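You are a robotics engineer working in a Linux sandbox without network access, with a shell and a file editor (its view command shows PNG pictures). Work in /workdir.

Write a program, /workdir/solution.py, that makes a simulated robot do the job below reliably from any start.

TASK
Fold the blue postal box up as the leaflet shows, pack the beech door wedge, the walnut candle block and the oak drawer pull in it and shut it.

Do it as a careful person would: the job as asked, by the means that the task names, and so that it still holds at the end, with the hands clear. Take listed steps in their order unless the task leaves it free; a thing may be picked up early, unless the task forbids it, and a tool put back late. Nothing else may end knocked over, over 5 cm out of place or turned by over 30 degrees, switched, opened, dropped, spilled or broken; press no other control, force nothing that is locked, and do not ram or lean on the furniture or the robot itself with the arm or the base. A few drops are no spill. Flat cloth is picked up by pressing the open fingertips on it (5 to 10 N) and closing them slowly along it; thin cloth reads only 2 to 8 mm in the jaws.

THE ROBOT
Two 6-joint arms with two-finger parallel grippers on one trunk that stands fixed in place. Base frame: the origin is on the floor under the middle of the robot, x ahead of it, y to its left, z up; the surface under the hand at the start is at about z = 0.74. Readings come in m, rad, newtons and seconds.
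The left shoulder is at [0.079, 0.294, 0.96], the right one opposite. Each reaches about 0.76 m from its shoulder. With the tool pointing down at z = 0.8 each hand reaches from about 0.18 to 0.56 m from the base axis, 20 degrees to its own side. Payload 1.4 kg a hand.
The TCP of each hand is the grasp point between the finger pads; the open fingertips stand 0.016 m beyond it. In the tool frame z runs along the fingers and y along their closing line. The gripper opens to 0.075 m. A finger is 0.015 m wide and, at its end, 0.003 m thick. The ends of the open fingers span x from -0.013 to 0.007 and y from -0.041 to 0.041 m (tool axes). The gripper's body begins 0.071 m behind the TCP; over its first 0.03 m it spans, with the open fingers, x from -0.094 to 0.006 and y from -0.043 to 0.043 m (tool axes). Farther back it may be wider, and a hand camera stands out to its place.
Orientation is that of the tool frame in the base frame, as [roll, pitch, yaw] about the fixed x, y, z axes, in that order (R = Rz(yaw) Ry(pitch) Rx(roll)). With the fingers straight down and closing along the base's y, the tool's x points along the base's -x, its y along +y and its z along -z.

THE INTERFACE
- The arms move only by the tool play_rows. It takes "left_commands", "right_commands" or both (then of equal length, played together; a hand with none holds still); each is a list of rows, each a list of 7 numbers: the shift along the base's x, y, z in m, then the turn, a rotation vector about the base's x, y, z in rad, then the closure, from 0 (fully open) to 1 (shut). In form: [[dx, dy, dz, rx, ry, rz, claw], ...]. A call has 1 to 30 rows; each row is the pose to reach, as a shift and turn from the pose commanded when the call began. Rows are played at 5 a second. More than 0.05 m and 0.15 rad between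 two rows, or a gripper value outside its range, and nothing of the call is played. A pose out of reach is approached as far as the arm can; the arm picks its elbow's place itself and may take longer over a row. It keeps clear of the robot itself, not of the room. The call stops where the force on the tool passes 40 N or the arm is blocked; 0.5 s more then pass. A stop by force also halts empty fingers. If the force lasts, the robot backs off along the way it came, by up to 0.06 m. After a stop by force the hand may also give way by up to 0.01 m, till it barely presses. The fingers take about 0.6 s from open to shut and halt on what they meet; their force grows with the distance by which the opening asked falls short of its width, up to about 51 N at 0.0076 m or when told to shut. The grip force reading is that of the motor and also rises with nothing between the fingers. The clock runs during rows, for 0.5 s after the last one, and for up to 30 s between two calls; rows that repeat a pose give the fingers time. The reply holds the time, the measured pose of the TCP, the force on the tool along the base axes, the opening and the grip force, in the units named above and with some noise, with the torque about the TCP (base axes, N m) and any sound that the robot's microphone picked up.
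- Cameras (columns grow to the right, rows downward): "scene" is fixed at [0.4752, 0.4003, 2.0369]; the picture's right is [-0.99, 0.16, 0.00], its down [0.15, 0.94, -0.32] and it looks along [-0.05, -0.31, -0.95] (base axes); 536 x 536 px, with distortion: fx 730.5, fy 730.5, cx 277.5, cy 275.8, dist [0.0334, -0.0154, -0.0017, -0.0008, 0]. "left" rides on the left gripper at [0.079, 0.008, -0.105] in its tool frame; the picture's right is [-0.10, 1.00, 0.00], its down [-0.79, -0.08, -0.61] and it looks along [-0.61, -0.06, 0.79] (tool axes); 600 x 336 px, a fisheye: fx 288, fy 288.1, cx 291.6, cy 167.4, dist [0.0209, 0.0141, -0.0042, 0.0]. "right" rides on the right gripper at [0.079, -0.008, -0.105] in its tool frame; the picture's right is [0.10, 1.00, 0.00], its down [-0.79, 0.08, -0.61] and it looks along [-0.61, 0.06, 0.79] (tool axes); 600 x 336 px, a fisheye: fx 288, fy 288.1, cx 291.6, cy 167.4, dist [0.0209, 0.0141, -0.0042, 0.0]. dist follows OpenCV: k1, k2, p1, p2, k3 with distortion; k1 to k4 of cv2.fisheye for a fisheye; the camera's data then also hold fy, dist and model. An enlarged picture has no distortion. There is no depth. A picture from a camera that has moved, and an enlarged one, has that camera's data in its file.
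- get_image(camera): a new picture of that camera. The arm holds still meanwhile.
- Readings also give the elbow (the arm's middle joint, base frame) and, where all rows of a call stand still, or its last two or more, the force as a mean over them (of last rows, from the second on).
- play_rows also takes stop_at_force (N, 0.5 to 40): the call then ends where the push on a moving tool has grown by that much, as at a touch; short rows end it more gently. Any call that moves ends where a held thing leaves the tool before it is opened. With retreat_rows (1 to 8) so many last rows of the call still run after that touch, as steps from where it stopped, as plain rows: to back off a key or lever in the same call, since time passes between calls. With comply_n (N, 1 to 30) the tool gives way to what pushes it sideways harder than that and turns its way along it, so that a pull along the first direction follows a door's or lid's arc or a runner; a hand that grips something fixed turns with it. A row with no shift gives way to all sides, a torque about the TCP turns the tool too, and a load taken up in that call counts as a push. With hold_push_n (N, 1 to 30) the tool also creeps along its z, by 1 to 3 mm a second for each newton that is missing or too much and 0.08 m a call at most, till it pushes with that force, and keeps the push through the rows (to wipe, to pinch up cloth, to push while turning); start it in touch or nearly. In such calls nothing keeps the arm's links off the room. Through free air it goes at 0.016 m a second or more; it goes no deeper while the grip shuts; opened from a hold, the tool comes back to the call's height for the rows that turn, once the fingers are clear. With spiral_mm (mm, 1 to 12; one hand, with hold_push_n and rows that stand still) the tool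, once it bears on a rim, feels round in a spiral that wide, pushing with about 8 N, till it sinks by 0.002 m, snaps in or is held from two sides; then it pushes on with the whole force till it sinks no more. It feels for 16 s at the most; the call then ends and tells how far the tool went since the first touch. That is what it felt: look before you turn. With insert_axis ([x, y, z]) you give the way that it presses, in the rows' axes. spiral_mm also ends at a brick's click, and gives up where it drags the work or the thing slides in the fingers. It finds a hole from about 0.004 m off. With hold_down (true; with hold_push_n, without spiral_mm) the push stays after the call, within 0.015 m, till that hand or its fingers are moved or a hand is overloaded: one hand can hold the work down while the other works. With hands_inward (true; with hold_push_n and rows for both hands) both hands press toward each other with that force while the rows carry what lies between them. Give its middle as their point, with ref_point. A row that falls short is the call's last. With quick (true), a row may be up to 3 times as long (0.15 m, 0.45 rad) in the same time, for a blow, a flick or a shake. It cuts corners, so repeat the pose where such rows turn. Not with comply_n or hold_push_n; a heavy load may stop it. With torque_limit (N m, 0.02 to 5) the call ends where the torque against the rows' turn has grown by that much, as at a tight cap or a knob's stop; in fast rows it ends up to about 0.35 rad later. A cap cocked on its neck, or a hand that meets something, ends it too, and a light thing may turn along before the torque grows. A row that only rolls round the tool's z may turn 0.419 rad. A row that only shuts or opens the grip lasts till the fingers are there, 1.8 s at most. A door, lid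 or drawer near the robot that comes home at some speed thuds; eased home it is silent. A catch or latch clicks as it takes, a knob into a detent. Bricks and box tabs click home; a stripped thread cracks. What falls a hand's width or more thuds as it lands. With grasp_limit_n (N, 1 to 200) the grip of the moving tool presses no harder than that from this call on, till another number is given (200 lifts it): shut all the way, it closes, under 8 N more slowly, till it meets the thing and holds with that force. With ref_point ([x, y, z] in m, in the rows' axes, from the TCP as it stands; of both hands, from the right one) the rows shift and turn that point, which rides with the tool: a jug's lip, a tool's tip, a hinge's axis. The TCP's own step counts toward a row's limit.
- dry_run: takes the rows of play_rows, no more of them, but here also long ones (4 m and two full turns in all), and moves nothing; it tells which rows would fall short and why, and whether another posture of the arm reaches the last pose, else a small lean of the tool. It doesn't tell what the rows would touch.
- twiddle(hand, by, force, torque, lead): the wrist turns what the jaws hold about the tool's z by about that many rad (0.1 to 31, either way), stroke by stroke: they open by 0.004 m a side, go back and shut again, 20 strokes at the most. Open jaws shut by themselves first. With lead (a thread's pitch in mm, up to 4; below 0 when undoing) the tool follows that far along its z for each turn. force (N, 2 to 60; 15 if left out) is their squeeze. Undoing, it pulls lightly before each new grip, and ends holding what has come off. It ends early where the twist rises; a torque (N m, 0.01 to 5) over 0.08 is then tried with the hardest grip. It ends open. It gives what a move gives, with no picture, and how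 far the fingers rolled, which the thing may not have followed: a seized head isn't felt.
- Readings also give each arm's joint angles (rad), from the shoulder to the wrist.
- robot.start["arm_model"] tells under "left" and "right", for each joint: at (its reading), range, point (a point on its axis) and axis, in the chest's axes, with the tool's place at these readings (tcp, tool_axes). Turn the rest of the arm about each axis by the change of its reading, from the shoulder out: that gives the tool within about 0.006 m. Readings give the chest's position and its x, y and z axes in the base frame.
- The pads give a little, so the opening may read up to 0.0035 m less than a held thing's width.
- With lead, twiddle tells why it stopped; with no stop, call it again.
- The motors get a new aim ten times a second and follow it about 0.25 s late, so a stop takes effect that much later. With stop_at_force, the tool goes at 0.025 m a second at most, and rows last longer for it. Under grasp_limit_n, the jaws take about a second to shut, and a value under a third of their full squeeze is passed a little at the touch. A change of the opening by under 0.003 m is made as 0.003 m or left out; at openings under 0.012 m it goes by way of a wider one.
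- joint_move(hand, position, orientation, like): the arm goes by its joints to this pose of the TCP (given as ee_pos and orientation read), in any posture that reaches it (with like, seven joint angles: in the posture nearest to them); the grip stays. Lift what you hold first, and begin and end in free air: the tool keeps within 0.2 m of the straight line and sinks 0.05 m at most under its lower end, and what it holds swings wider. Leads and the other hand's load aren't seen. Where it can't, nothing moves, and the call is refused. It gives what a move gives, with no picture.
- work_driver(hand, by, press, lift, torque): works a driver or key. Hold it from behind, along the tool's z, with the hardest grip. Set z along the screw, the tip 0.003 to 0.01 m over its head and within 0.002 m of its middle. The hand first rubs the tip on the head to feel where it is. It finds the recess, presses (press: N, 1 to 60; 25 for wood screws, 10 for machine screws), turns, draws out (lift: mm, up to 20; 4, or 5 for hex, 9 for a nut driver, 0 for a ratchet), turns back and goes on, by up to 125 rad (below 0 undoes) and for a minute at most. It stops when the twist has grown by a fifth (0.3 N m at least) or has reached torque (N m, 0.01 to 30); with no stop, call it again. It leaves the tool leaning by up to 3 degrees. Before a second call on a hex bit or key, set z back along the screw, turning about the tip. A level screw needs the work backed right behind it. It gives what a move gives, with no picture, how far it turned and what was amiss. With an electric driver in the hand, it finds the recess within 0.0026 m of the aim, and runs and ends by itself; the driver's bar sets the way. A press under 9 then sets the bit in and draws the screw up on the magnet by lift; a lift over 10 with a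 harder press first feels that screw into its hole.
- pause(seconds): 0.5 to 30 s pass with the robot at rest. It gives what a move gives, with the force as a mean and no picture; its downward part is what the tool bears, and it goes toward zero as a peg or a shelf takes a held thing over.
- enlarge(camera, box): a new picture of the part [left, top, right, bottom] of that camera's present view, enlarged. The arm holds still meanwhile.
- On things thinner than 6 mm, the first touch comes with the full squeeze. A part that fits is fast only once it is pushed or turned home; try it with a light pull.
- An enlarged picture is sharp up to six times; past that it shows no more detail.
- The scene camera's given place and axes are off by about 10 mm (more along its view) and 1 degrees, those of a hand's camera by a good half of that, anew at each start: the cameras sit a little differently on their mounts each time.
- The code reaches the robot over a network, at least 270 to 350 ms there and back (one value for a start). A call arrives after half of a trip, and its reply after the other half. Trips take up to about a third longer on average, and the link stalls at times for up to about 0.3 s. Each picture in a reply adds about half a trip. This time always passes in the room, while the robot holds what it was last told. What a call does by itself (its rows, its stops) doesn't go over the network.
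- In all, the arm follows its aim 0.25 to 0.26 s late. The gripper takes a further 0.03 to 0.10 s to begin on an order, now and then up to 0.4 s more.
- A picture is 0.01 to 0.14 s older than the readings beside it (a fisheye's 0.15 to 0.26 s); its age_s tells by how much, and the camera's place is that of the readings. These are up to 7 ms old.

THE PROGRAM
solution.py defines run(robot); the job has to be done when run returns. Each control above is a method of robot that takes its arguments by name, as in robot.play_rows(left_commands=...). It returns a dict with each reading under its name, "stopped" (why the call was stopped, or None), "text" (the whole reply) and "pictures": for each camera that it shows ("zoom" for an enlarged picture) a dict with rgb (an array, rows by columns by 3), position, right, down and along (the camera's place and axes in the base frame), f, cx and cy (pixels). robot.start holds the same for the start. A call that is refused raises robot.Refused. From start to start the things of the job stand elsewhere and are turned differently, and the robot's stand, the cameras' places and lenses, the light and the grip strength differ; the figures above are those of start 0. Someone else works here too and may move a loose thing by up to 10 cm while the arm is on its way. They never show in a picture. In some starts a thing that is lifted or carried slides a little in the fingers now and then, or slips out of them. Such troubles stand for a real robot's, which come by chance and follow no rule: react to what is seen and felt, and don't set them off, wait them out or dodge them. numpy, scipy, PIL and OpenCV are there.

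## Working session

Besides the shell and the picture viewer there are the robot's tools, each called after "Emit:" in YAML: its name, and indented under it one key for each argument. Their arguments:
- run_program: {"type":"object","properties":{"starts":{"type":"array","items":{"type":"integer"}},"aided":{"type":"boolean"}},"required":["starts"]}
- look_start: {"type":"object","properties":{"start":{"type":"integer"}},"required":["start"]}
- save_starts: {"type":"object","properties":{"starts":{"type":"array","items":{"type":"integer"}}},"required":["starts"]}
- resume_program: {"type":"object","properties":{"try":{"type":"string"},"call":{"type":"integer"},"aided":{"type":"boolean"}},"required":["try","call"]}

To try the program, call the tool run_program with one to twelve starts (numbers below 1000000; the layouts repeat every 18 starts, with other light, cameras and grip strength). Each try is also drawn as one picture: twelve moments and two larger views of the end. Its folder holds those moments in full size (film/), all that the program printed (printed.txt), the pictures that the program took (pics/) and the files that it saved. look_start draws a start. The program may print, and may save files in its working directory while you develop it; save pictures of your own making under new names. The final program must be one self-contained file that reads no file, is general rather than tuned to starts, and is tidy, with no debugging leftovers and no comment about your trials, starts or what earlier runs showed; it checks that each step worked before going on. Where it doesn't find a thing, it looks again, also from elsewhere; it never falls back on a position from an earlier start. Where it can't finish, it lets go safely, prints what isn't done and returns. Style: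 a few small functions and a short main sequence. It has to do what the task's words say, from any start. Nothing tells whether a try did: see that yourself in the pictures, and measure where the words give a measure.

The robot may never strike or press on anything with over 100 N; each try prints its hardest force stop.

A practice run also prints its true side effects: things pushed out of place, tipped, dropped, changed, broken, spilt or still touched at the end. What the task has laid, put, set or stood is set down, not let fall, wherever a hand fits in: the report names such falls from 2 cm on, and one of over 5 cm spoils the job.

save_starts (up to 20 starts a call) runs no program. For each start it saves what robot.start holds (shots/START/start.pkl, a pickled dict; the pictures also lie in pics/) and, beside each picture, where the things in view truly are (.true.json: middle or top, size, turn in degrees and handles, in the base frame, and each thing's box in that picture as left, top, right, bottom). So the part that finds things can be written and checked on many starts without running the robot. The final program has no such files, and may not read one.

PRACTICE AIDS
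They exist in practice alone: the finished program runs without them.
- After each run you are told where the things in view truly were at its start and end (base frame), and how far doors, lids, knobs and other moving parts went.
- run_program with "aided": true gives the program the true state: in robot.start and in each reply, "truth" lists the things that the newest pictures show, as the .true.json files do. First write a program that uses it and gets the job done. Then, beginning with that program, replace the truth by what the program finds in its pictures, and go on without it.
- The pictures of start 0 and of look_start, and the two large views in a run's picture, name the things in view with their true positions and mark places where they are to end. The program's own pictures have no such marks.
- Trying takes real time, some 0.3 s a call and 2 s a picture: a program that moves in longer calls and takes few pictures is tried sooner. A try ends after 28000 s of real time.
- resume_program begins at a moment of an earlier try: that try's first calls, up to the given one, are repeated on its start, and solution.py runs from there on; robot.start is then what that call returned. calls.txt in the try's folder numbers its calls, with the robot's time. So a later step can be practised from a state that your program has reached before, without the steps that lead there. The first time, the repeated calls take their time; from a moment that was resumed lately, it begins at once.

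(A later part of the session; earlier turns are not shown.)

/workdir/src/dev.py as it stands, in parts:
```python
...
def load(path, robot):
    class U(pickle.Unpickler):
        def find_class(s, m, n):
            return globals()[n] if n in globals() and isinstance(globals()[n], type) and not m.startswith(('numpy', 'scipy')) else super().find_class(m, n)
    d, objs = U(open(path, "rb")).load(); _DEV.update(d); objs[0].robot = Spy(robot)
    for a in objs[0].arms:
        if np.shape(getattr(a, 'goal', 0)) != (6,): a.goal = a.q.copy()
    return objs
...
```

View /workdir/runs/047_start6/film.png

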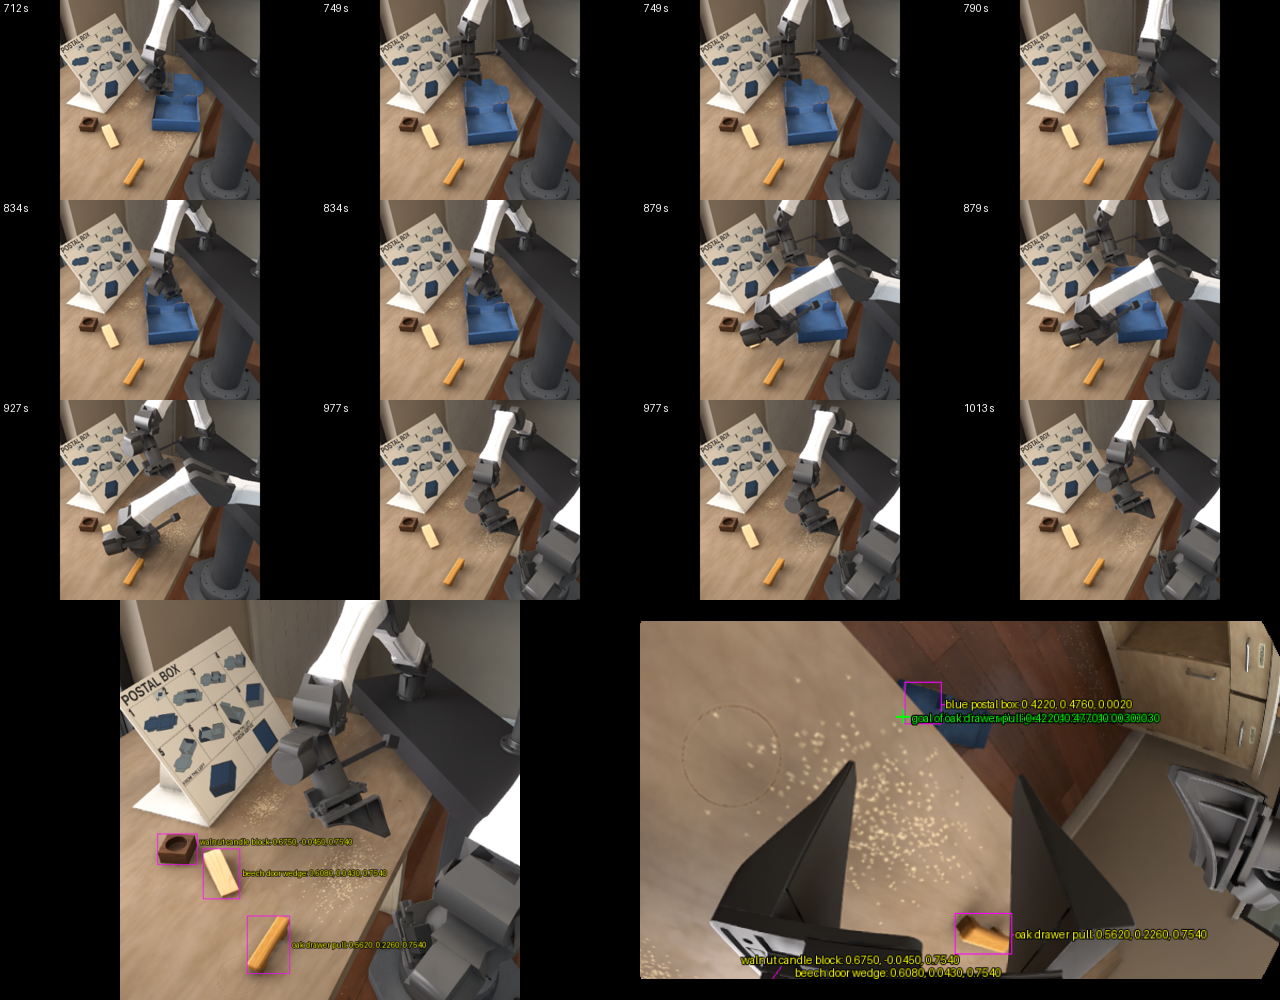

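```bash
cd /workdir && cat my/l.sh; my/l.sh 150 220 "route|aim off|bend|angle|inner \[" | cut -c1-220 | head -120
```

```text
#!/bin/bash
d=$(ls -d /workdir/runs/* | sort | tail -1); echo $d; grep -v "^$" $d/log.txt | grep -Ev "${3:-zzzz}" | sed -e 's/np.float64//g; s/  */ /g; s/\[ /[/g; s/ tilt 0\b//; s/, 0.74[0-9]\]/]/; s/ [0-9]*s\]/]/' | cut -c1-${2:-220} | tail -${1:-40}
/workdir/runs/047_start6
[291] front=90? rim=81? inner=98 flap=1 side+=89 wing+=1 backE+=85 frontE+=90? side-=89 wing-=103 backE-=94 frontE-=90? box=(340, 14, 157.0, 0)
[291] search -0.003 430 0.005 1.1s
[291] plan ['floor'] 0.020 left 0.0s p[-86. -0. 76.] cam -90 lean 0 to -180
[297] slid to [0.38 0.06] 168.488
[297] plan ['flap'] 0.006 right 24.9s p[0. 296. 53.] cam 0 lean 0 to 120
[299] CYCLE 0 box=(387, 63, 168.0, 0)
[303] CYCLE 1 
[307] CYCLE 2 
[311] 
[313] CYCLE 3 
[314] CHECKPOINT flap call 314
[314] plan ['wing+'] 0.015 right 0.0s p[93. 225. 55.] cam 90 lean 15 to -90
[316] CYCLE 0 
[320] CYCLE 1 
[324] CYCLE 2 
[328] wing-=102
[330] CYCLE 3 
[333] wing+=171
[335] CYCLE 4 
[336] CHECKPOINT wing+ call 336
[336] front=90? rim=81? inner=98 flap=52 side+=89 wing+=102 backE+=85 frontE+=90 side-=89 wing-=102 backE-=93 frontE-=90? box=(383, 60, 168.0, 0)
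[336] search -0.004 374 0.001 7.2s
[336] plan ['floor'] 0.020 left 0.0s p[-86. -0. 76.] cam -90 lean 0 to -180
[342] slid to [0.34 0.06] 167.783
[342] plan ['back'] 0.002 right 32.1s p[0. 326. 63.] cam 8 lean 34 to 117 HOLD p[-83. -20. 56.] cam 15 lean 45 to -108
[345] at [0 322 11] off [0 1 0] w0 box=(349, 64, 168.0, 0)
[346] at [2 291 15] off [2 -1 4] w0 flap=80
[347] at [3 273 85] off [3 -3 3] w0 lid=12 flap=77 box=(349, 65, 168.0, 0)
[348] at [-4 170 188] off [-4 -10 -1] w0 side-=92 box=(343, 113, 171.0, 0)
[349] at [0 341 92] off [0 0 -1] w0 flap=53
[351] at [2 323 10] off [2 1 -1] w0 lid=0
[352] at [-3 281 15] off [-3 -11 5] w0 box=(342, 140, 173.0, 0)
[353] at [-5 263 88] off [-5 -13 6] w0 back=1 lid=1 box=(340, 154, 177.0, 14)
[354] at [-1 169 189] off [-1 -11 0] w0 back=0 lid=0 flap=52 box=(337, 159, 175.0, 0)
[355] at [1 342 93] off [1 1 0] w0 
[357] at [1 322 10] off [1 1 -1] w0 
[358] at [-3 279 16] off [-3 -13 5] w0 flap=53 box=(336, 187, 176.0, 0)
[359] at [-4 263 90] off [-4 -14 8] w0 box=(330, 196, -179.0, 18)
[360] at [-4 173 184] off [-4 -7 -5] w0 flap=52 box=(328, 201, 179.0, 0)
[361] at [0 342 93] off [0 1 0] w0 
[363] TEXT ['stopped in row 10 (right hand): the force on the tool passed its limit at 40 N (the readings are from after the stop); the commanded pose is now the measured one']
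[363] at [6 327 4] off [6 11 23] w0 
[364] TEXT ['heard: thud, thud']
[364] at [0 210 148] off [0 -7 5] w0 box=(422, 476, -14.0, 0)
[365] at [0 127 188] off [0 -7 4] w0 
[366] at [0 57 187] off [0 -5 0] w0 
[367] at [0 47 132] off [0 -3 -4] w42 
[368] at [3 49 100] off [3 -8 4] w73 
[369] CHECKPOINT half call 369
[369] tuck 0.020 [90. 0.]
[372] B [-60.046 -0. 90.473] A [42.41 -0. 107.698] 
[373] B [-56.151 -0. 74.675] A [42.41 -0. 107.698] 
[374] B [-57.372 -0. 80.004] A [42.104 0. 107.509] 
[377] B [-61.398 -0. 81.909] A [8.604 -0. 95.733] 
[378] B [-61.194 -0. 81.627] A [0.204 0. 86.566] 
[379] B [-63.43 0. 80.954] A [-10.489 0. 84.115] 
[380] B [-65.593 0. 81.088] A [-16.411 0. 82.483] 
[381] B [-65.702 0. 81.37 ] A [-13.52 0. 79.32] 
[382] B [-65.702 0. 81.37 ] A [-12.694 0. 64.434] 
[383] B [-70.929 0. 83.427] A [-27.819 0. 54.128] 
[385] B [-69.043 -0. 55.693] A [-28.072 0. 54.126] 
[386] B [-70.551 -0. 65.811] A [-28.394 0. 53.579] 
[387] B [-70.491 -0. 66.732] A [-28.651 0. 53.796] 
[388] B [-71.879 -0. 65.679] A [-28.651 0. 53.796] 
[390] B [-64.274 -0. 63.679] A [9.24 -0. 74.797] 
[391] B [-63.789 -0. 63.697] A [41.094 0. 109.383] 
[392] B [-47.731 -0. 29.8 ] A [41.009 0. 109.871] 
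[394] B [-47.264 -0. 54.153] A [42.356 -0. 111.135] 
[395] B [-24.677 0. 95.535] A [42.614 -0. 110.963] 
[399] front=90? rim=81? inner=98? flap=52? side+=89? wing+=102? backE+=85? frontE+=90? side-=92? wing-=102? backE-=93? frontE-=90? box=(422, 476, -14.0, 0)
[399] CHECKPOINT shut call 399
```

```bash
cd /workdir && cat src/i_ops.py src/j_job.py
```

```text
# ---------------------------------------------------------------- folding a panel up from the table

CREASE = {"side": 0.25, "fron": 0.28, "wing": 0.23, "flap": 0.25}     # N m that break each kind of crease


def arc(radius, angles, along=0.0):
    angles = np.atleast_1d(angles)
    return np.c_[radius * np.cos(angles), along + 0 * angles, radius * np.sin(angles)]


class Pad:
    """The pad of the outer finger at a panel's edge; places and forces are in the frame of the panel's crease."""
    width = 0.04

    def __init__(self, name, R, along):
        self.name, self.R, self.along = name, R, along
        self.r = 0.1068 if name == "front" else depth(name)
        self.force = CREASE[name[:4]] / self.r
        self.press = max(2.6 * self.force, 8)
        self.low = (corner_drop(R) - CARD / 2) * Z

    def stroke(self, box, points, pushes=(0, 0, 0), speed=0.06):
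        return stroke(box.crease(self.name), self.R, points, self.width, pushes, speed, X)

    def place(self, box, arm):
        T = inv(box.T @ box.crease(self.name)) @ arm.tip()
        return T[:3, 3] + T[:3, 1] * np.sign(T[0, 1]) * self.width / 2

    def beside(self, height):
        return np.array([self.r + 0.007, self.along, height]) + self.low

    def lifting(self, box):
        """Lands beside the flat panel, presses on its edge and takes it up by friction."""
        edge, up = np.array([self.r, self.along, 0]) + self.low, rad([2, 10, 25, 45])
        inward = self.press * np.array([1, 1, 0.7, 0.5] if self.name == "front" else [1, 1, 0.9, 0.7])
        lead = up * (0.9 if self.name == "front" else 0.7)
        return [self.stroke(box, [self.beside(h) for h in (0.015, 0.004, 0, 0)], np.outer([0, 0, -3, -4], Z), 0.05),
                self.stroke(box, [edge] * 3, [[-4, 0, -3], [-7, 0, -3], [-self.press, 0, -2]], 0.02),
                self.stroke(box, arc(self.r - 0.003, up, self.along) + self.low,
                            arc(-inward, lead) + arc(self.force * np.array([0.3, 0.8, 1, 1]), lead + np.pi / 2), 0.04)]

    def entering(self, box):
        """Gets under the raised edge."""
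        edge = np.array([self.r, self.along, 0.001]) + self.low
        return [self.stroke(box, [self.beside(h) for h in (0.03, 0.003, 0.001)]),
                self.stroke(box, [edge] * 2, [[-2, 0, 0], [-self.force - 1, 0, 0]], 0.03)]

    def behind(self, angles):
        """Where the pad's end is with the panel at these angles."""
        angles = np.atleast_1d(angles)
        high = np.interp(angles, rad([60, 90]), [0, 1])[:, None]
        sink = np.outer(np.interp(angles, rad([0, 10, 60]), [0, 0.006, 0.009]), Z)
        return (arc(self.r - 0.009 * high[:, 0], angles, self.along) + arc(CARD / 2, angles - np.pi / 2)
                - (1 - high) * sink + corner_drop(self.R) * Z)

    def pushes(self, angles):
        angles = np.atleast_1d(angles)
        inward = np.interp(angles, rad([10, 30, 55, 75]), [1.3, 1, 0.4, 0])
        onward = np.interp(angles, rad([35, 80, 125, 150]), [1.1, 0.7, 0.7, 1.2])
        return self.force * (arc(-inward, angles) + arc(onward, angles + np.pi / 2))

    def bending(self, box, angles, offset=0):
        return self.stroke(box, self.behind(angles) + offset, self.pushes(angles))

    def leaving(self, box, angle):
        back = self.behind(np.linspace(angle - rad(10), 0.5 * angle - rad(10), 5))
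        return self.stroke(box, [*back, back[-1] * [1, 1, 0] + (self.r + 0.025) * Z], speed=0.08)


def pad_works(box, name, until):
    frame = box.crease(name)
    places = {"side": (0, 0.045, -0.045), "wing": np.array([0.225, 0.205, 0.245]) * frame[1, 1],
              "flap": (0, 0.035, -0.035), "fron": (0, 0.018, -0.018)}[name[:4]]
    works = []
    for along in places:
        holds = apply(frame, [[-back, along + aside, CARD / 2] for back in (0.085, 0.11) for aside in (0, 0.018, -0.018)])
        for yaw in (np.pi / 2, -np.pi / 2):
            for pitch in (0, 15, -15, 30, -30):
                pad = Pad(name, leaning(yaw, 0, rad(5)) @ about(1, rad(pitch)), along)
                strokes = [pad.stroke(box, pad.beside(0.05)), pad.lifting(box)[2],
                           pad.bending(box, np.linspace(rad(60), until, 4)), pad.leaving(box, until)]
                works.append(Work(strokes, holds, 0.6 * pad.press * frame[:3, 0] - 20 * Z, abs(pitch) / 8e3, pad))
    return works


def fold_up(bench, name, until, dwell=0.5):
    """Lifts a panel and bends it so far over that it stays up."""
    states = [bench.box.folded({name: angle}) for angle in np.linspace(rad(45), until, 4)]
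    plan = bench.plan(pad_works(bench.box, name, until), family(name), states)
    arm, pad = plan.arm, plan.work.how
    bench.begin(plan)
    bench.look(arm)
    for _ in range(4):
        if bench.box.angles[name] > rad(5):
            break
        for s in pad.lifting(bench.box):
            bench.do(arm, s, hold=20)
        bench.do(arm, pad.stroke(bench.box, pad.beside(0.04)), hold=10)
        bench.box.angles[name] = rad(10)
        bench.look(arm)
    else:
        raise Failed("the " + name + " doesn't come up")
    for s in pad.entering(bench.box):
        bench.do(arm, s, hold=HOLD)
    offset, angle = np.zeros(3), bench.box.angles[name]
    for _ in range(14):
        goal = min(angle + rad(20 if angle < 0.9 else 45), until)
        angles = np.linspace(angle, goal, 4)[1:] if goal - angle > 0.4 else goal
        bench.do(arm, pad.bending(bench.box, angles, offset), hold=HOLD)
        place = pad.place(bench.box, arm)
        offset += 0.5 * (pad.behind(goal)[0] - place) * [1, 0, 1]
        angle = max(np.arctan2(place[2] - corner_drop(pad.R), place[0]) + CARD / 2 / pad.r, angle + rad(5) * (angle < 1))
        log("   angle", np.degrees(angle), "offset", offset * 1e3)
        if angle > until - rad(2):
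            break
    bench.hands.wait(dwell); log(tr())
    bench.do(arm, pad.leaving(bench.box, angle), hold=10)
    bench.box.angles[name] = sprung(angle)
    bench.look(arm)
    bench.end(plan)


# ---------------------------------------------------------------- the ears

def ear_stroke(box, name, angles, width, flip, lean, height=0.032, speed=0.07):
    """The jaws stand astride an ear and turn with it about its crease."""
    wall = "side" + name[-1]
    frame = box.folded({wall: np.pi / 2}).crease(name)
    out = arc(1, angles) @ frame[:3, :3].T
    yaw = azimuth(out * flip)
    R = upright(yaw) @ about(1, -(heading(yaw) @ lean))
    points = frame[:3, 3] * [1, 1, 0] + (0.039 + 0.005 * flip) * out + np.multiply.outer(height + 0 * yaw, Z)
    return Stroke(pose(R, points), width + 0 * yaw, wrench(0 * points), speed)


def ear_works(box, name, until):
    side, end = (1 if name[-1] == "+" else -1), (1 if name[0] == "b" else -1)
    holds = [[u, v, CARD] for u, v in ((-0.03 * side, -0.04 * end), (0, -0.11 * end), (0.05, -0.17), (-0.05, -0.17),
                                       (0.06, 0.18), (-0.06, 0.18), (0.06, 0.27), (-0.06, 0.27))]
    start, works = box.angles[name], []
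    for last in (until, rad(125), rad(95)):
        for flip in (1, -1):
            for lean in (0 * X, 0.3 * X, -0.3 * X, 0.3 * Y, -0.3 * Y):
                how = flip, lean
                strokes = [ear_stroke(box, name, start, 0.03, *how, 0.075), ear_stroke(box, name, start, 0.03, *how),
                           ear_stroke(box, name, np.linspace(start, last, 7), 0.004, *how),
                           ear_stroke(box, name, sprung(last), 0.02, *how, 0.075)]
                if last > start * 1.75 + 0.3:
                    works.append(Work(strokes, holds, -10 * Z, 0.012 * (last < until) + 0.004 * (until - last) + 0.005 * np.linalg.norm(lean), (last, how)))
    return works


def sprung(angle):
    """Where a crease comes to rest that was bent so far."""
    return 0.57 * (angle - rad(12))


def fold_ear(bench, name, until, dwell=4):
    wall = "side" + name[-1]
    plan = bench.plan(ear_works(bench.box, name, until), [name], [bench.box.folded({name: a}) for a in rad([45, 90, 135])])
    arm, (last, how) = plan.arm, plan.work.how
    bench.begin(plan)
    bench.look(arm)
    box, start = bench.box, bench.box.angles[name]
    bench.do(arm, ear_stroke(box, name, [start] * 2, 0.03, *how, np.array([0.05, 0.032])))
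    bench.do(arm, ear_stroke(box, name, [start] * 4, 0.0035, *how))
    for part in np.array_split(np.linspace(start, last, 12), 3):
        bench.do(arm, ear_stroke(box, name, part, 0.0035, *how))
    bench.hands.wait(dwell)
    bench.do(arm, ear_stroke(box, name, np.linspace(last, sprung(last), 6), np.linspace(0.008, 0.016, 6), *how))
    bench.do(arm, ear_stroke(box, name, sprung(last), 0.02, *how, 0.075))
    bench.box.angles[name] = sprung(last)
    bench.look(arm)
    bench.end(plan)


# ---------------------------------------------------------------- the front wall

class Roller:
    """The inner finger, which raises the front wall and rolls its top over the ears; the outer one backs the wall."""

    def __init__(self, R):
        self.R = R

    def stroke(self, box, points, widths=0.045, pushes=(0, 0, 0), speed=0.06):
        return stroke(box.crease("front"), self.R, points + corner_drop(self.R) * Z, widths, pushes, speed, -X)

    def place(self, box, arm):
        T = inv(box.T @ box.crease("front")) @ arm.tip()
        return T[:3, 3] - T[:3, 1] * np.sign(T[0, 1]) * arm.width / 2 - corner_drop(self.R) * Z

    def raising(self, box, angles):
        return self.stroke(box, arc(0.107, angles) + [0.006, 0, -0.018], pushes=arc(1.5, angles + np.pi / 2))

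    def on_top(self, bends):
        """Where the finger is with the inner wall turned so far from upright."""
        bends = np.atleast_1d(bends)
        back = np.outer(np.interp(bends, rad([60, 120]), [0.003, 0]), X)
        return 0.0508 * Z + arc(0.0069, np.pi / 2 + bends / 2) + arc(0.031, np.pi / 2 + bends) + arc(CARD / 2, bends) + back

    def rolling(self, box, bends, offset=0):
        bends = np.atleast_1d(bends)
        points = self.on_top(bends)
        pushes = arc(-np.interp(bends, rad([30, 70]), [7, 5]), bends) - np.outer(np.interp(bends, rad([0, 50]), [3, 0]), Z)
        pushes[:, 0] = np.minimum(pushes[:, 0], 0)
        widths = np.interp(bends, rad([95, 115]), [0.012, 0.002]) - points[:, 0]
        return self.stroke(box, points + offset, np.where(bends < rad(80), 0.05, widths), pushes)

    def middle(self, box, arm):
        return apply(inv(box.T @ box.crease("front")), arm.tip()[:3, 3]) - corner_drop(self.R) * Z

    def centred(self, box, points, widths, pushes=(0, 0, 0), speed=0.06):
        return stroke(box.crease("front"), self.R, points + corner_drop(self.R) * Z, widths, pushes, speed)

    def pinching(self, box):
        """Squeezes the inner wall upright and lets go slowly, so that its tabs drop into their slots."""
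        high, low = np.array([-0.0035, 0, 0.02]), np.array([-0.0035, 0, 0.008])
        return [self.centred(box, [high] * 3, 0.004), self.centred(box, [high, low, low], 0.008, -8 * Z, 0.03),
                self.centred(box, [low] * 2, 0.0115), self.centred(box, [low] * 2, 0.015)]


def roll_works(box):
    holds = [[u, v, CARD] for v in (0.05, 0.11, 0.18, 0.26) for u in (0, 0.02, -0.02)]
    works = []
    for yaw in (np.pi / 2, -np.pi / 2):
        for pitch in (0, 15, -15, 30, -30):
            roller = Roller(upright(yaw) @ about(1, rad(pitch)))
            first = arc(0.107, box.angles["front"]) + [0.02, 0, 0.02]
            strokes = [roller.stroke(box, first), roller.raising(box, rad([45, 90])), roller.rolling(box, rad([10, 60, 100, 175]))]
            works.append(Work(strokes, holds, np.array([0, -4.2, -HOLD]), abs(pitch) / 8e3, roller))
    return works


def roll_front(bench):
    states = [bench.box.folded({"front": a, "rim": b, "inner": b}) for a, b in rad([[45, 0], [90, 0], [90, 25], [90, 50]])]
    plan = bench.plan(roll_works(bench.box), family("front"), states)
    arm, roller = plan.arm, plan.work.how
    bench.begin(plan)
    bench.look(arm)
    box = bench.box
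    bench.do(arm, roller.stroke(box, arc(0.107, box.angles["front"]) + [0.02, 0, -0.018]), hold=HOLD)
    bench.do(arm, roller.raising(box, np.linspace(box.angles["front"], np.pi / 2, 4)), hold=HOLD)
    offset, bend = np.zeros(3), 0
    for _ in range(14):
        goal = min(bend + rad(25), rad(175))
        bench.do(arm, roller.rolling(box, goal, offset), hold=HOLD)
        place = roller.place(box, arm)
        offset += 0.5 * (roller.on_top(goal)[0] - place) * [1, 0, 1]
        bends = rad(np.arange(0, 181))
        bend = bends[np.linalg.norm(roller.on_top(bends) - place * [1, 0, 1], axis=1).argmin()]
        log("   bend", np.degrees(bend), "place", place * 1e3, "offset", offset * 1e3)
        if bend > rad(150):
            break
    for s in roller.pinching(box):
        bench.do(arm, s, hold=10)
    wall = roller.middle(box, arm)
    bench.do(arm, roller.centred(box, [wall, wall + 0.065 * Z], 0.018), hold=10)
    bench.look(arm)
    bench.hands.clicks = 0
    top = wall * [1, 1, 0] + [-0.002, 0, 0.054]
    bench.do(arm, roller.centred(box, [top + 0.012 * Z] * 3 + [top], 0, np.outer([0, 0, 0, -2], Z)), hold=10)
    for press in (16, 24, 30):
        bench.do(arm, roller.centred(box, [top] * 2, 0, -press * Z), hold=10)
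        if bench.hands.clicks >= 2:
            break
    bench.do(arm, roller.centred(box, [top, top + 0.03 * Z], 0), hold=10)
    bench.look(arm)
    bench.end(plan)


# ---------------------------------------------------------------- moving the box

def wall_grips(box):
    """Ways to take the box by a wall that stands: poses of the fingertips in its frame."""
    grips = []
    for name in ("side+", "side-"):
        if box.angles[name] > rad(60):
            frame = box.crease(name)
            for along in (0, 0.04, -0.04):
                for yaw in (np.pi / 2, -np.pi / 2):
                    grips += [frame @ pose(upright(yaw) @ about(1, rad(pitch)), [0, along, 0.03]) for pitch in (0, 25, -25)]
    return grips


def slide(bench, goal):
    """Takes the box by a wall and slides it to another place."""
    way = inv(bench.box.T) @ between(bench.box.T, goal, np.linspace(0, 1, 7))
    works = []
    for grip in wall_grips(bench.box):
        poses = np.array([raised(grip, 0.045), *(way @ grip), raised(way[-1] @ grip, 0.045)])
        works.append(Work([Stroke(poses, np.full(9, 0.04), np.zeros((9, 6)), 0.08)], None, None, 0.002 * abs(grip[2, 0]), grip))
    plan = bench.plan(works, list(PANELS), enough=-1)
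    arm, grip = plan.arm, plan.work.how
    bench.begin(plan)
    bench.hands.line(arm, [bench.box.T @ grip], 0.08)
    bench.hands.line(arm, [bench.box.T @ grip] * 4, width=0, grasp_limit_n=15)
    bench.hands.line(arm, bench.box.T @ way @ grip, 0.07)
    bench.hands.line(arm, [goal @ grip] * 3, width=0.025, grasp_limit_n=200)
    bench.hands.line(arm, [raised(goal @ grip, 0.045)], 0.08)
    bench.box.T = goal
    log("slid to", goal[:2, 3], np.degrees(azimuth(goal[:3, 0])))
    bench.look(arm)


# ---------------------------------------------------------------- the job

class Bench:
    """The hands, and what is known of the things before them."""

    def __init__(self, hands, box, leaflet, items):
        self.hands, self.box, self.leaflet, self.items = hands, box, leaflet, items

    def things(self):
        return [CHEST, *self.leaflet, *self.items.values()]

    def travel(self, poses, widths):
        goals = {arm: arm.solve(T)[0] if np.ndim(T) == 2 else T for arm, T in poses.items()}
        self.hands.swing(route(self.hands.arms, goals, widths, self.things(), self.box.blocks()), widths)

    def on_table(self, points):
        """How far points lie inside the part of the table that is known to be there."""
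        edges = unit(np.roll(self.table, -1, 0) - self.table)
        inward = edges[:, ::-1] * [-1, 1]
        return (points[..., :2] @ inward.T - (self.table * inward).sum(1)).min(-1)

    def plan_at(self, T, works, moving=(), states=()):
        """The best plan with the box standing at T."""
        holds = [None if w.holds is None else np.array(w.holds)[self.on_table(apply(T, w.holds)) > 0.01] for w in works]
        works = [w._replace(holds=points) for w, points in zip(works, holds)]
        return choose(self.hands.arms, Box(T, self.box.angles), self.things(), works, moving, [Box(T, s.angles) for s in states])

    def places(self, turns):
        """Where the box can slide to in a straight line, the nearest first, and how far that is."""
        here = np.r_[self.box.T[:2, 3], azimuth(self.box.T[:3, 0])]
        grid = np.stack(np.meshgrid(np.arange(0.28, 0.54, 0.02), np.arange(-0.27, 0.28, 0.03), here[2] + rad(turns)), -1).reshape(-1, 3)
        grid = grid[self.on_table(apply(flat_pose(*grid.T), 0.8 * self.box.corners(["floor"]))).min(-1) > 0]
        corners = self.box.corners()
        rim = np.vstack([corners, (corners + np.roll(corners, 1, 0)) / 2])
        way = flat_pose(*np.linspace(here + 0 * grid, grid, 7).T)
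        clear = gaps((apply(way, rim), 0), [*self.leaflet, *self.items.values()]).min(-1)
        grid = grid[(clear >= np.minimum(clear[:, :1], [0] + [0.015] * 5 + [0.025]) - 0.001).all(1)]
        far = np.linalg.norm((grid - here) * [1, 1, 0.2], axis=1)
        return flat_pose(*grid[np.argsort(far)].T), np.sort(far)

    def plan(self, works, moving=(), states=(), enough=0.008):
        """The best plan, if need be after the box is moved to a better place."""
        t0 = time.time()
        plan = self.plan_at(self.box.T, works, moving, states)
        if plan.room < enough:
            best = plan.room + 0.003, None
            places, far = self.places(np.arange(-60, 61, 12) if wall_grips(self.box) else np.zeros(1))
            hope = np.minimum(hopes(self.hands.arms, places, works), 0.014) - 0.03 * far
            for k in np.argsort(-hope)[:40]:
                if hope[k] < best[0] + 0.002:
                    break
                score = min(self.plan_at(places[k], works, moving, states).room, 0.014) - 0.03 * far[k]
                if score > best[0]:
                    best = score, places[k]
            log("search", plan.room, len(places), best[0], "%.1fs" % (time.time() - t0))
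            if best[1] is not None:
                slide(self, best[1])
                plan = self.plan_at(self.box.T, works, moving, states)
        log("plan", moving[:1], plan.room, plan.arm and plan.arm.side, "%.1fs" % (time.time() - t0), describe(plan))
        if plan.room < -0.006:
            raise Failed("the hands have no room")
        return plan

    def begin(self, plan):
        """Brings the working hand to its start, and has the other one press the card down or keep away."""
        arm, other, first = plan.arm, self.hands.other(plan.arm), plan.work.strokes[0]
        aside = standby(other) if plan.hold is None else raised(self.box.T @ plan.hold, HOVER)
        self.travel({arm: self.box.T @ first.poses[0], other: aside}, {arm: first.widths[0], other: 0})
        if plan.hold is not None:
            down = self.box.T @ plan.hold
            self.hands.line(other, [raised(down, 0.006), down, down, down], 0.06, push=np.outer([0, -1, -5, -10], Z))

    def look(self, arm):
        sync(self)

    def do(self, arm, s, **options):
        reply = self.hands.line(arm, self.box.T @ s.poses, s.speed, s.widths, wrench(s.pushes, self.box.T[:3, :3]), **options)
        note(self, arm, s)
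        return reply

    def end(self, plan):
        if plan.hold is not None:
            other = self.hands.other(plan.arm)
            self.hands.line(other, [other.tip(), raised(other.tip(), HOVER)], 0.1)
```

```bash
cd /workdir && cat src/dev.py src/e_see.py b.sh build.sh my/x.py my/off.py; ls my; python3 - <<E
import json
d=json.load(open('shots/6/pics/000_scene.true.json')) if __import__('os').path.exists('shots/6/pics/000_scene.true.json') else None
import os; print(os.listdir('shots/6'), os.listdir('shots/6/pics'))
E
```

```text
# ---------------------------------------------------------------- DEV
import pickle, time, os, traceback
np.set_printoptions(precision=3, suppress=True, linewidth=220)
_LOG = []
_DEV = dict(calls=0, t=0.0, truth={}, last=None)
def log(*a):
    line = f"[{_DEV['calls']} {_DEV['t']:.0f}s] " + " ".join(f"{x:.3f}" if isinstance(x, float) else str(x) for x in a)
    with open("log.txt", "a") as f: f.write(line + "\n")
_NAMES = {'right side':'side+','left side':'side-','right front ear':'front ear+','left front ear':'front ear-','right back ear':'back ear+','left back ear':'back ear-',
 'front wall':'front','wall top':'rim','inner wall':'inner','back wall':'back','lid':'lid','lid flap':'flap','right lid wing':'wing+','left lid wing':'wing-'}
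class Spy:
    def __init__(s, robot):
        s.r = robot; s.start = robot.start; s.Refused = robot.Refused; s.note(robot.start)
    def note(s, r):
        _DEV['t'] = r.get('t', _DEV['t']); _DEV['last'] = r
        _DEV['seen'] = set()
        for t in r.get('truth') or []:
            n = t['name'].replace('blue postal box ', ''); n = _NAMES.get(n, n); _DEV['truth'][n] = t; _DEV['seen'].add(n)
    def __getattr__(s, n):
        def f(**k):
            r = getattr(s.r, n)(**k); _DEV['calls'] += 1; s.note(r)
            ex = [l for l in r['text'].split('\n') if not l.startswith(('left', 'right', 't:', 'taken', 'chest', 'stops so')) or 'short' in l]
            if any(ex) and n != 'enlarge': log('TEXT', ex)
            return r
        return f
def tr(*names):
    T = _DEV['truth']; b = T.get('blue postal box')
    if not b: return ''
    now = {n: round(T[n]['now']) for n in PANELS if n in T}; now['box'] = (*np.round(np.array(b['centre'][:2])*1e3).astype(int).tolist(), b['yaw'], b['tilt'])
    old = _DEV.get('told', {}) if not names else {}; _DEV['told'] = now
    return " ".join(f"{n.replace(' ear','E')}={v}{'' if n in _DEV['seen'] or n == 'box' else '?'}" for n, v in now.items() if v != old.get(n, 0))
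def true_box():
    T = _DEV['truth']; b = T['blue postal box']
    return Box(flat_pose(*b['centre'][:2], rad(b['yaw'])), {n: rad(T[n]['now']) for n in PANELS if n in T})
def save(name, *objs):
    hands = objs[0]; r = hands.robot; hands.robot = None
    pickle.dump((_DEV, objs), open(f"ck_{name}.pkl", "wb")); hands.robot = r
    log("CHECKPOINT", name, "call", _DEV['calls'])
def load(path, robot):
    class U(pickle.Unpickler):
        def find_class(s, m, n):
            return globals()[n] if n in globals() and isinstance(globals()[n], type) and not m.startswith(('numpy', 'scipy')) else super().find_class(m, n)
    d, objs = U(open(path, "rb")).load(); _DEV.update(d); objs[0].robot = Spy(robot)
    for a in objs[0].arms:
        if np.shape(getattr(a, 'goal', 0)) != (6,): a.goal = a.q.copy()
    return objs
def publish():
    import sys, types
    m = types.ModuleType(Arm.__module__); m.__dict__.update(globals()); sys.modules[Arm.__module__] = m
def snap(hands, box=(0, 0, 536, 536)):
    return hands.robot.enlarge(camera='scene', box=list(box))['pictures']['zoom']
def run(robot):
    publish()
    try:
        main(robot)
    except Exception:
        log(traceback.format_exc()); print(traceback.format_exc()[-600:])
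def describe(plan):
    if plan.arm is None: return ''
    d=lambda T: "p%s cam %.0f lean %.0f to %.0f" % (np.round(T[:3,3]*1e3), np.degrees(azimuth(T[:3,0])), np.degrees(np.arccos(-T[2,2])), np.degrees(azimuth(-T[:3,2])))
    return d(plan.work.strokes[0].poses[0]) + ('' if plan.hold is None else ' HOLD ' + d(plan.hold))
def note(B, arm, s):
    p = apply(inv(B.box.T), arm.tip()[:3, 3])
    log('  at', np.round(p*1e3).astype(int), 'off', np.round((p - s.poses[-1][:3, 3])*1e3).astype(int), 'w%.0f' % (arm.width*1e3), tr())
def true_box():
    T = _DEV['truth']; b = T['blue postal box']
    ang = {n: rad(T[n]['now']) for n in PANELS if n in T}
    x0 = np.r_[b['centre'][:2], rad(b['yaw'])]
    m = Box(np.eye(4), ang); P = [np.zeros(2)]; Q = [b['centre'][:2]]
    for n in PANELS:
        if n in T and n in _DEV['seen'] and 'pivot' in T[n] and n[:4] != 'wing' and 'ear' not in n and abs(m.crease(n)[2,3]) < .003:
            P.append(m.crease(n)[:2, 3]); Q.append(T[n]['pivot'][:2])
    P = np.c_[np.array(P), np.zeros(len(P))]
    x = least_squares(lambda x: np.r_[(apply(flat_pose(*x), P)[:, :2] - Q).ravel(), (x[2]-x0[2])*.05], x0).x
    return Box(flat_pose(*x), ang)
def leaflet_blocks(x, y, yaw):
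    T = flat_pose(x, y, yaw)
    return [(T @ pose(about(0, s * rad(20)), [0, s * 0.0965, 0]), np.array([-.21, -.004, 0]), np.array([.21, .004, .282])) for s in (1, -1)]
def true_items(G=np.eye(4)):
    return {n.split()[0]: (G @ flat_pose(*t['centre'][:2], rad(t['yaw'])), np.array(t['size']) * [-.5, -.5, 0], np.array(t['size']) * [.5, .5, 1])
            for n, t in _DEV['truth'].items() if n.split()[0] in ('beech', 'walnut', 'oak')}
def sync(B):
    if _DEV.get('mock'): return
    b = true_box(); B.box = Box(_DEV['G'] @ b.T, b.angles)
def bench(path, robot):
    B, = load(path, robot)[1:]
    if not hasattr(B.hands, 'clicks'): B.hands.clicks = 0
    for a in B.hands.arms: a.push = wrench(a.push)
    if not hasattr(B.hands, 'astray'): B.hands.astray = set()
    if not hasattr(B, 'table'): B.table = hull(np.vstack([apply(flat_pose(.357,-.019,rad(153)), RIM), [T[:3,3] for T,a,b in B.items.values()], [apply(T, [x,0,0]) for T,a,b in B.leaflet for x in (-.21,.21)]]))
    return B
def hull(P):
    return cv2.convexHull(np.float32(P[:, :2]))[:, 0].astype(float)
def keep(name, B): save(name, B.hands, B)


# ---------------------------------------------------------------- seeing the blank

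def blue_edges(picture, T, points, along, outward, reach):
    """Looks across model edges for the step from blue to not blue: found?, its pixel, the edge's normal."""
    if "blue" not in picture:
        rgb = cv2.GaussianBlur(picture["rgb"].astype(np.float32), (0, 0), 0.7)
        picture["blue"] = rgb[..., 2] - rgb[..., 0], blueness(rgb)
    at = project(picture, T, points)
    normal = unit((project(picture, T, points + 1e-3 * along) - at)[:, ::-1] * [1, -1] + 1e-9)
    normal *= np.sign(((project(picture, T, points + 1e-3 * outward) - at) * normal).sum(1))[:, None]
    steps = np.arange(-reach - 4, reach + 4.01, 0.5)
    level, hue = (sample(image, at[:, None] + normal[:, None] * steps[:, None]) for image in picture["blue"])
    fall = np.where((hue[:, 2:-14] > 0.12) & (hue[:, 14:-2] < -0.04), level[:, 6:-10] - level[:, 10:-6], 0)
    best = np.clip(fall.argmax(1), 1, fall.shape[1] - 2)
    a, b, c = (fall[np.arange(len(best)), best + d] for d in (-1, 0, 1))
    offset = steps[8:-8][best] + 0.25 * (a - c) / np.minimum(a - 2 * b + c, -1e-6)
    return (b > 8) & (a > 0) & (c > 0) & (b >= a) & (b >= c), at + normal * offset[:, None], normal


def sight_blank(picture, guess, reaches=(30, 20, 10, 5, 3, 2)):
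    """The camera's pose over the flat blank, and the root of its certainty; None if it doesn't fit."""
    x, spread = np.zeros(6), np.r_[[0.02] * 3, [0.1] * 3]
    for reach in reaches:
        found, pixels, normal = blue_edges(picture, guess @ small_pose(x), RIM, np.cross(Z, RIM_OUT), RIM_OUT, reach)
        if found.sum() < 40:
            return None

        def misfit(x):
            off = project(picture, guess @ small_pose(x), RIM[found]) - pixels[found]
            return np.r_[(off * normal[found]).sum(1), x / spread * reach / 5]
        fit = least_squares(misfit, x, loss="cauchy", f_scale=reach / 5, x_scale=spread, max_nfev=15)
        x = fit.x
    if np.median(np.abs(fit.fun[:-6])) > 0.4:
        return None
    doubt = inv(fit.jac.T @ fit.jac) * 0.6 ** 2 + np.diag(np.r_[[0.0005] * 3, [0.002] * 3] ** 2)
    return guess @ small_pose(x), np.linalg.cholesky(inv(doubt)).T


def fingertip_pixels(arm, pictures):
    """The open fingers' ends, which stay put while the blue card moves behind them."""
    hue = np.percentile([blueness(p["rgb"]) for p in pictures], 75, axis=0).astype(np.float32)
    level = np.percentile([p["rgb"][..., 2] - p["rgb"][..., 0].astype(float) for p in pictures], 75, axis=0)
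    ends = []
    for x, y in project(pictures[0], arm.mount, FINGER_ENDS).astype(int):
        window = np.s_[y - 30:y + 40, x - 35:x + 35]
        patch = cv2.resize(level[window], None, fx=4, fy=4, interpolation=cv2.INTER_CUBIC)
        dark = np.uint8(patch < np.median(level[window][hue[window] > 0.12]) / 2)
        _, labels, stats, _ = cv2.connectedComponentsWithStats(dark)
        rows, columns = np.nonzero(labels == 1 + stats[1:, 4].argmax())
        top = rows < rows.min() + 6
        ends.append([x - 35 + (columns[top].mean() + 0.5) / 4 - 0.5, y - 30 + rows.min() / 4 - 0.5])
    return np.array(ends)


FINGER_ENDS = np.array([[0.0055, -0.0385, -0.002], [0.0055, 0.0385, -0.002]])


def fit_arms(sights, ends, blank):
    """Sets the arms' errors so that all their views of the blank agree; gives the blank's pose."""
    arms = list(ends)

    def misfit(x):
        seen_from = inv(flat_pose(*x[:3]))
        out = [x[3:], (x[:3] - blank) / [0.02, 0.02, 0.05]]
        for arm, error in zip(arms, x[3:].reshape(-1, 5, 6) * ARM_SPREAD):
            q, way, seen, root = (np.array(column) for column in zip(*sights[arm]))
            mount = arm.mount @ small_pose(error[2])
            off = inv(seen) @ seen_from @ arm.tip(q, way, error) @ mount
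            out.append((root @ np.c_[off[:, :3, 3], turn_of(off[:, :3, :3])][..., None]).ravel())
            picture, pixels = ends[arm]
            out.append((project(picture, mount, FINGER_ENDS) - pixels).ravel() / 0.4)
        return np.concatenate(out)
    fit = least_squares(misfit, np.r_[blank, np.zeros(30 * len(arms))], loss="soft_l1", f_scale=2.5, max_nfev=25,
                        x_scale=np.r_[0.01, 0.01, 0.02, np.ones(30 * len(arms))])
    for arm, error in zip(arms, fit.x[3:].reshape(-1, 5, 6) * ARM_SPREAD):
        arm.error = error
    log("fit", fit.cost, len(fit.fun), fit.x[:3], [a.error * 1e3 for a in arms])
    return fit.x[:3]
#!/bin/bash
cd /workdir; cat my/x.py my/nip.py my/lid.py my/$1.py > my/tmp.py; ./build.sh my/tmp.py && if [ -n "$2" ]; then python3 my/mock.py $2; fi
#!/bin/bash
# usage: build.sh experiment.py
cd /workdir; cat src/[a-z]_*.py src/dev.py $1 > solution.py; python3 -c "
import runpy; runpy.run_path('solution.py')"
def fixtip(H):
    for a in H.arms:
        a.reach=a.reach+[0,0,.002]; a.mount=pose(p=[0,0,-.002])@a.mount; del a.lag; a.push=np.zeros(3)
"""offline: exec solution.py namespace, then a snippet"""
import os,sys,numpy as np
os.makedirs('/tmp/mock',exist_ok=True); os.chdir('/tmp/mock')
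import glob
src=''.join(open(f).read() for f in sorted(glob.glob('/workdir/src/[a-z]_*.py')))+open('/workdir/src/dev.py').read()+''.join(open('/workdir/my/'+n+'.py').read() for n in ('x','nip','lid'))
G={'__name__':'<run_path>'}; exec(compile(src,'solution.py','exec'),G)
G['log']=lambda *a:print(*[('%.3f'%x if isinstance(x,float) else x) for x in a]); G['publish']()
class R: start={}; Refused=Exception
G['ck']=lambda run,name:G['bench'](glob.glob('/workdir/runs/%03d_*'%run)[0]+'/ck_%s.pkl'%name,R())
exec(compile(open('/workdir/'+sys.argv[1]).read() if len(sys.argv)>1 else sys.stdin.read(),'snip','exec'),G)
O6.pkl
a.png
an1.py
an10.py
an2.py
an3.py
an4.py
an5.py
an6.py
an7.py
an8.py
an9.py
b.png
blank.png
blank.py
cam.py
e10.py
e11.py
e12.py
e13.py
e14.py
e15.py
e16.py
e17.py
e18.py
e19.py
e2.py
e20.py
e21.py
e3.py
e4.py
e5.py
e6.py
e7.py
e8.py
e9.py
ex1.py
exp1.py
fit.py
kin.py
l.sh
lid.py
m1.py
mock.py
mont0.png
mont1.png
nip.py
off.py
t1.py
tab.py
tmp.py
top.py
top0.png
top1.png
x.py
z.py
['start.pkl', 'pics'] ['000_scene.png', '000_left.json', '000_left.png', '000_scene.json', '000_scene.true.json', '000_right.true.json', '000_right.png', '000_left.true.json', '000_right.json']
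```

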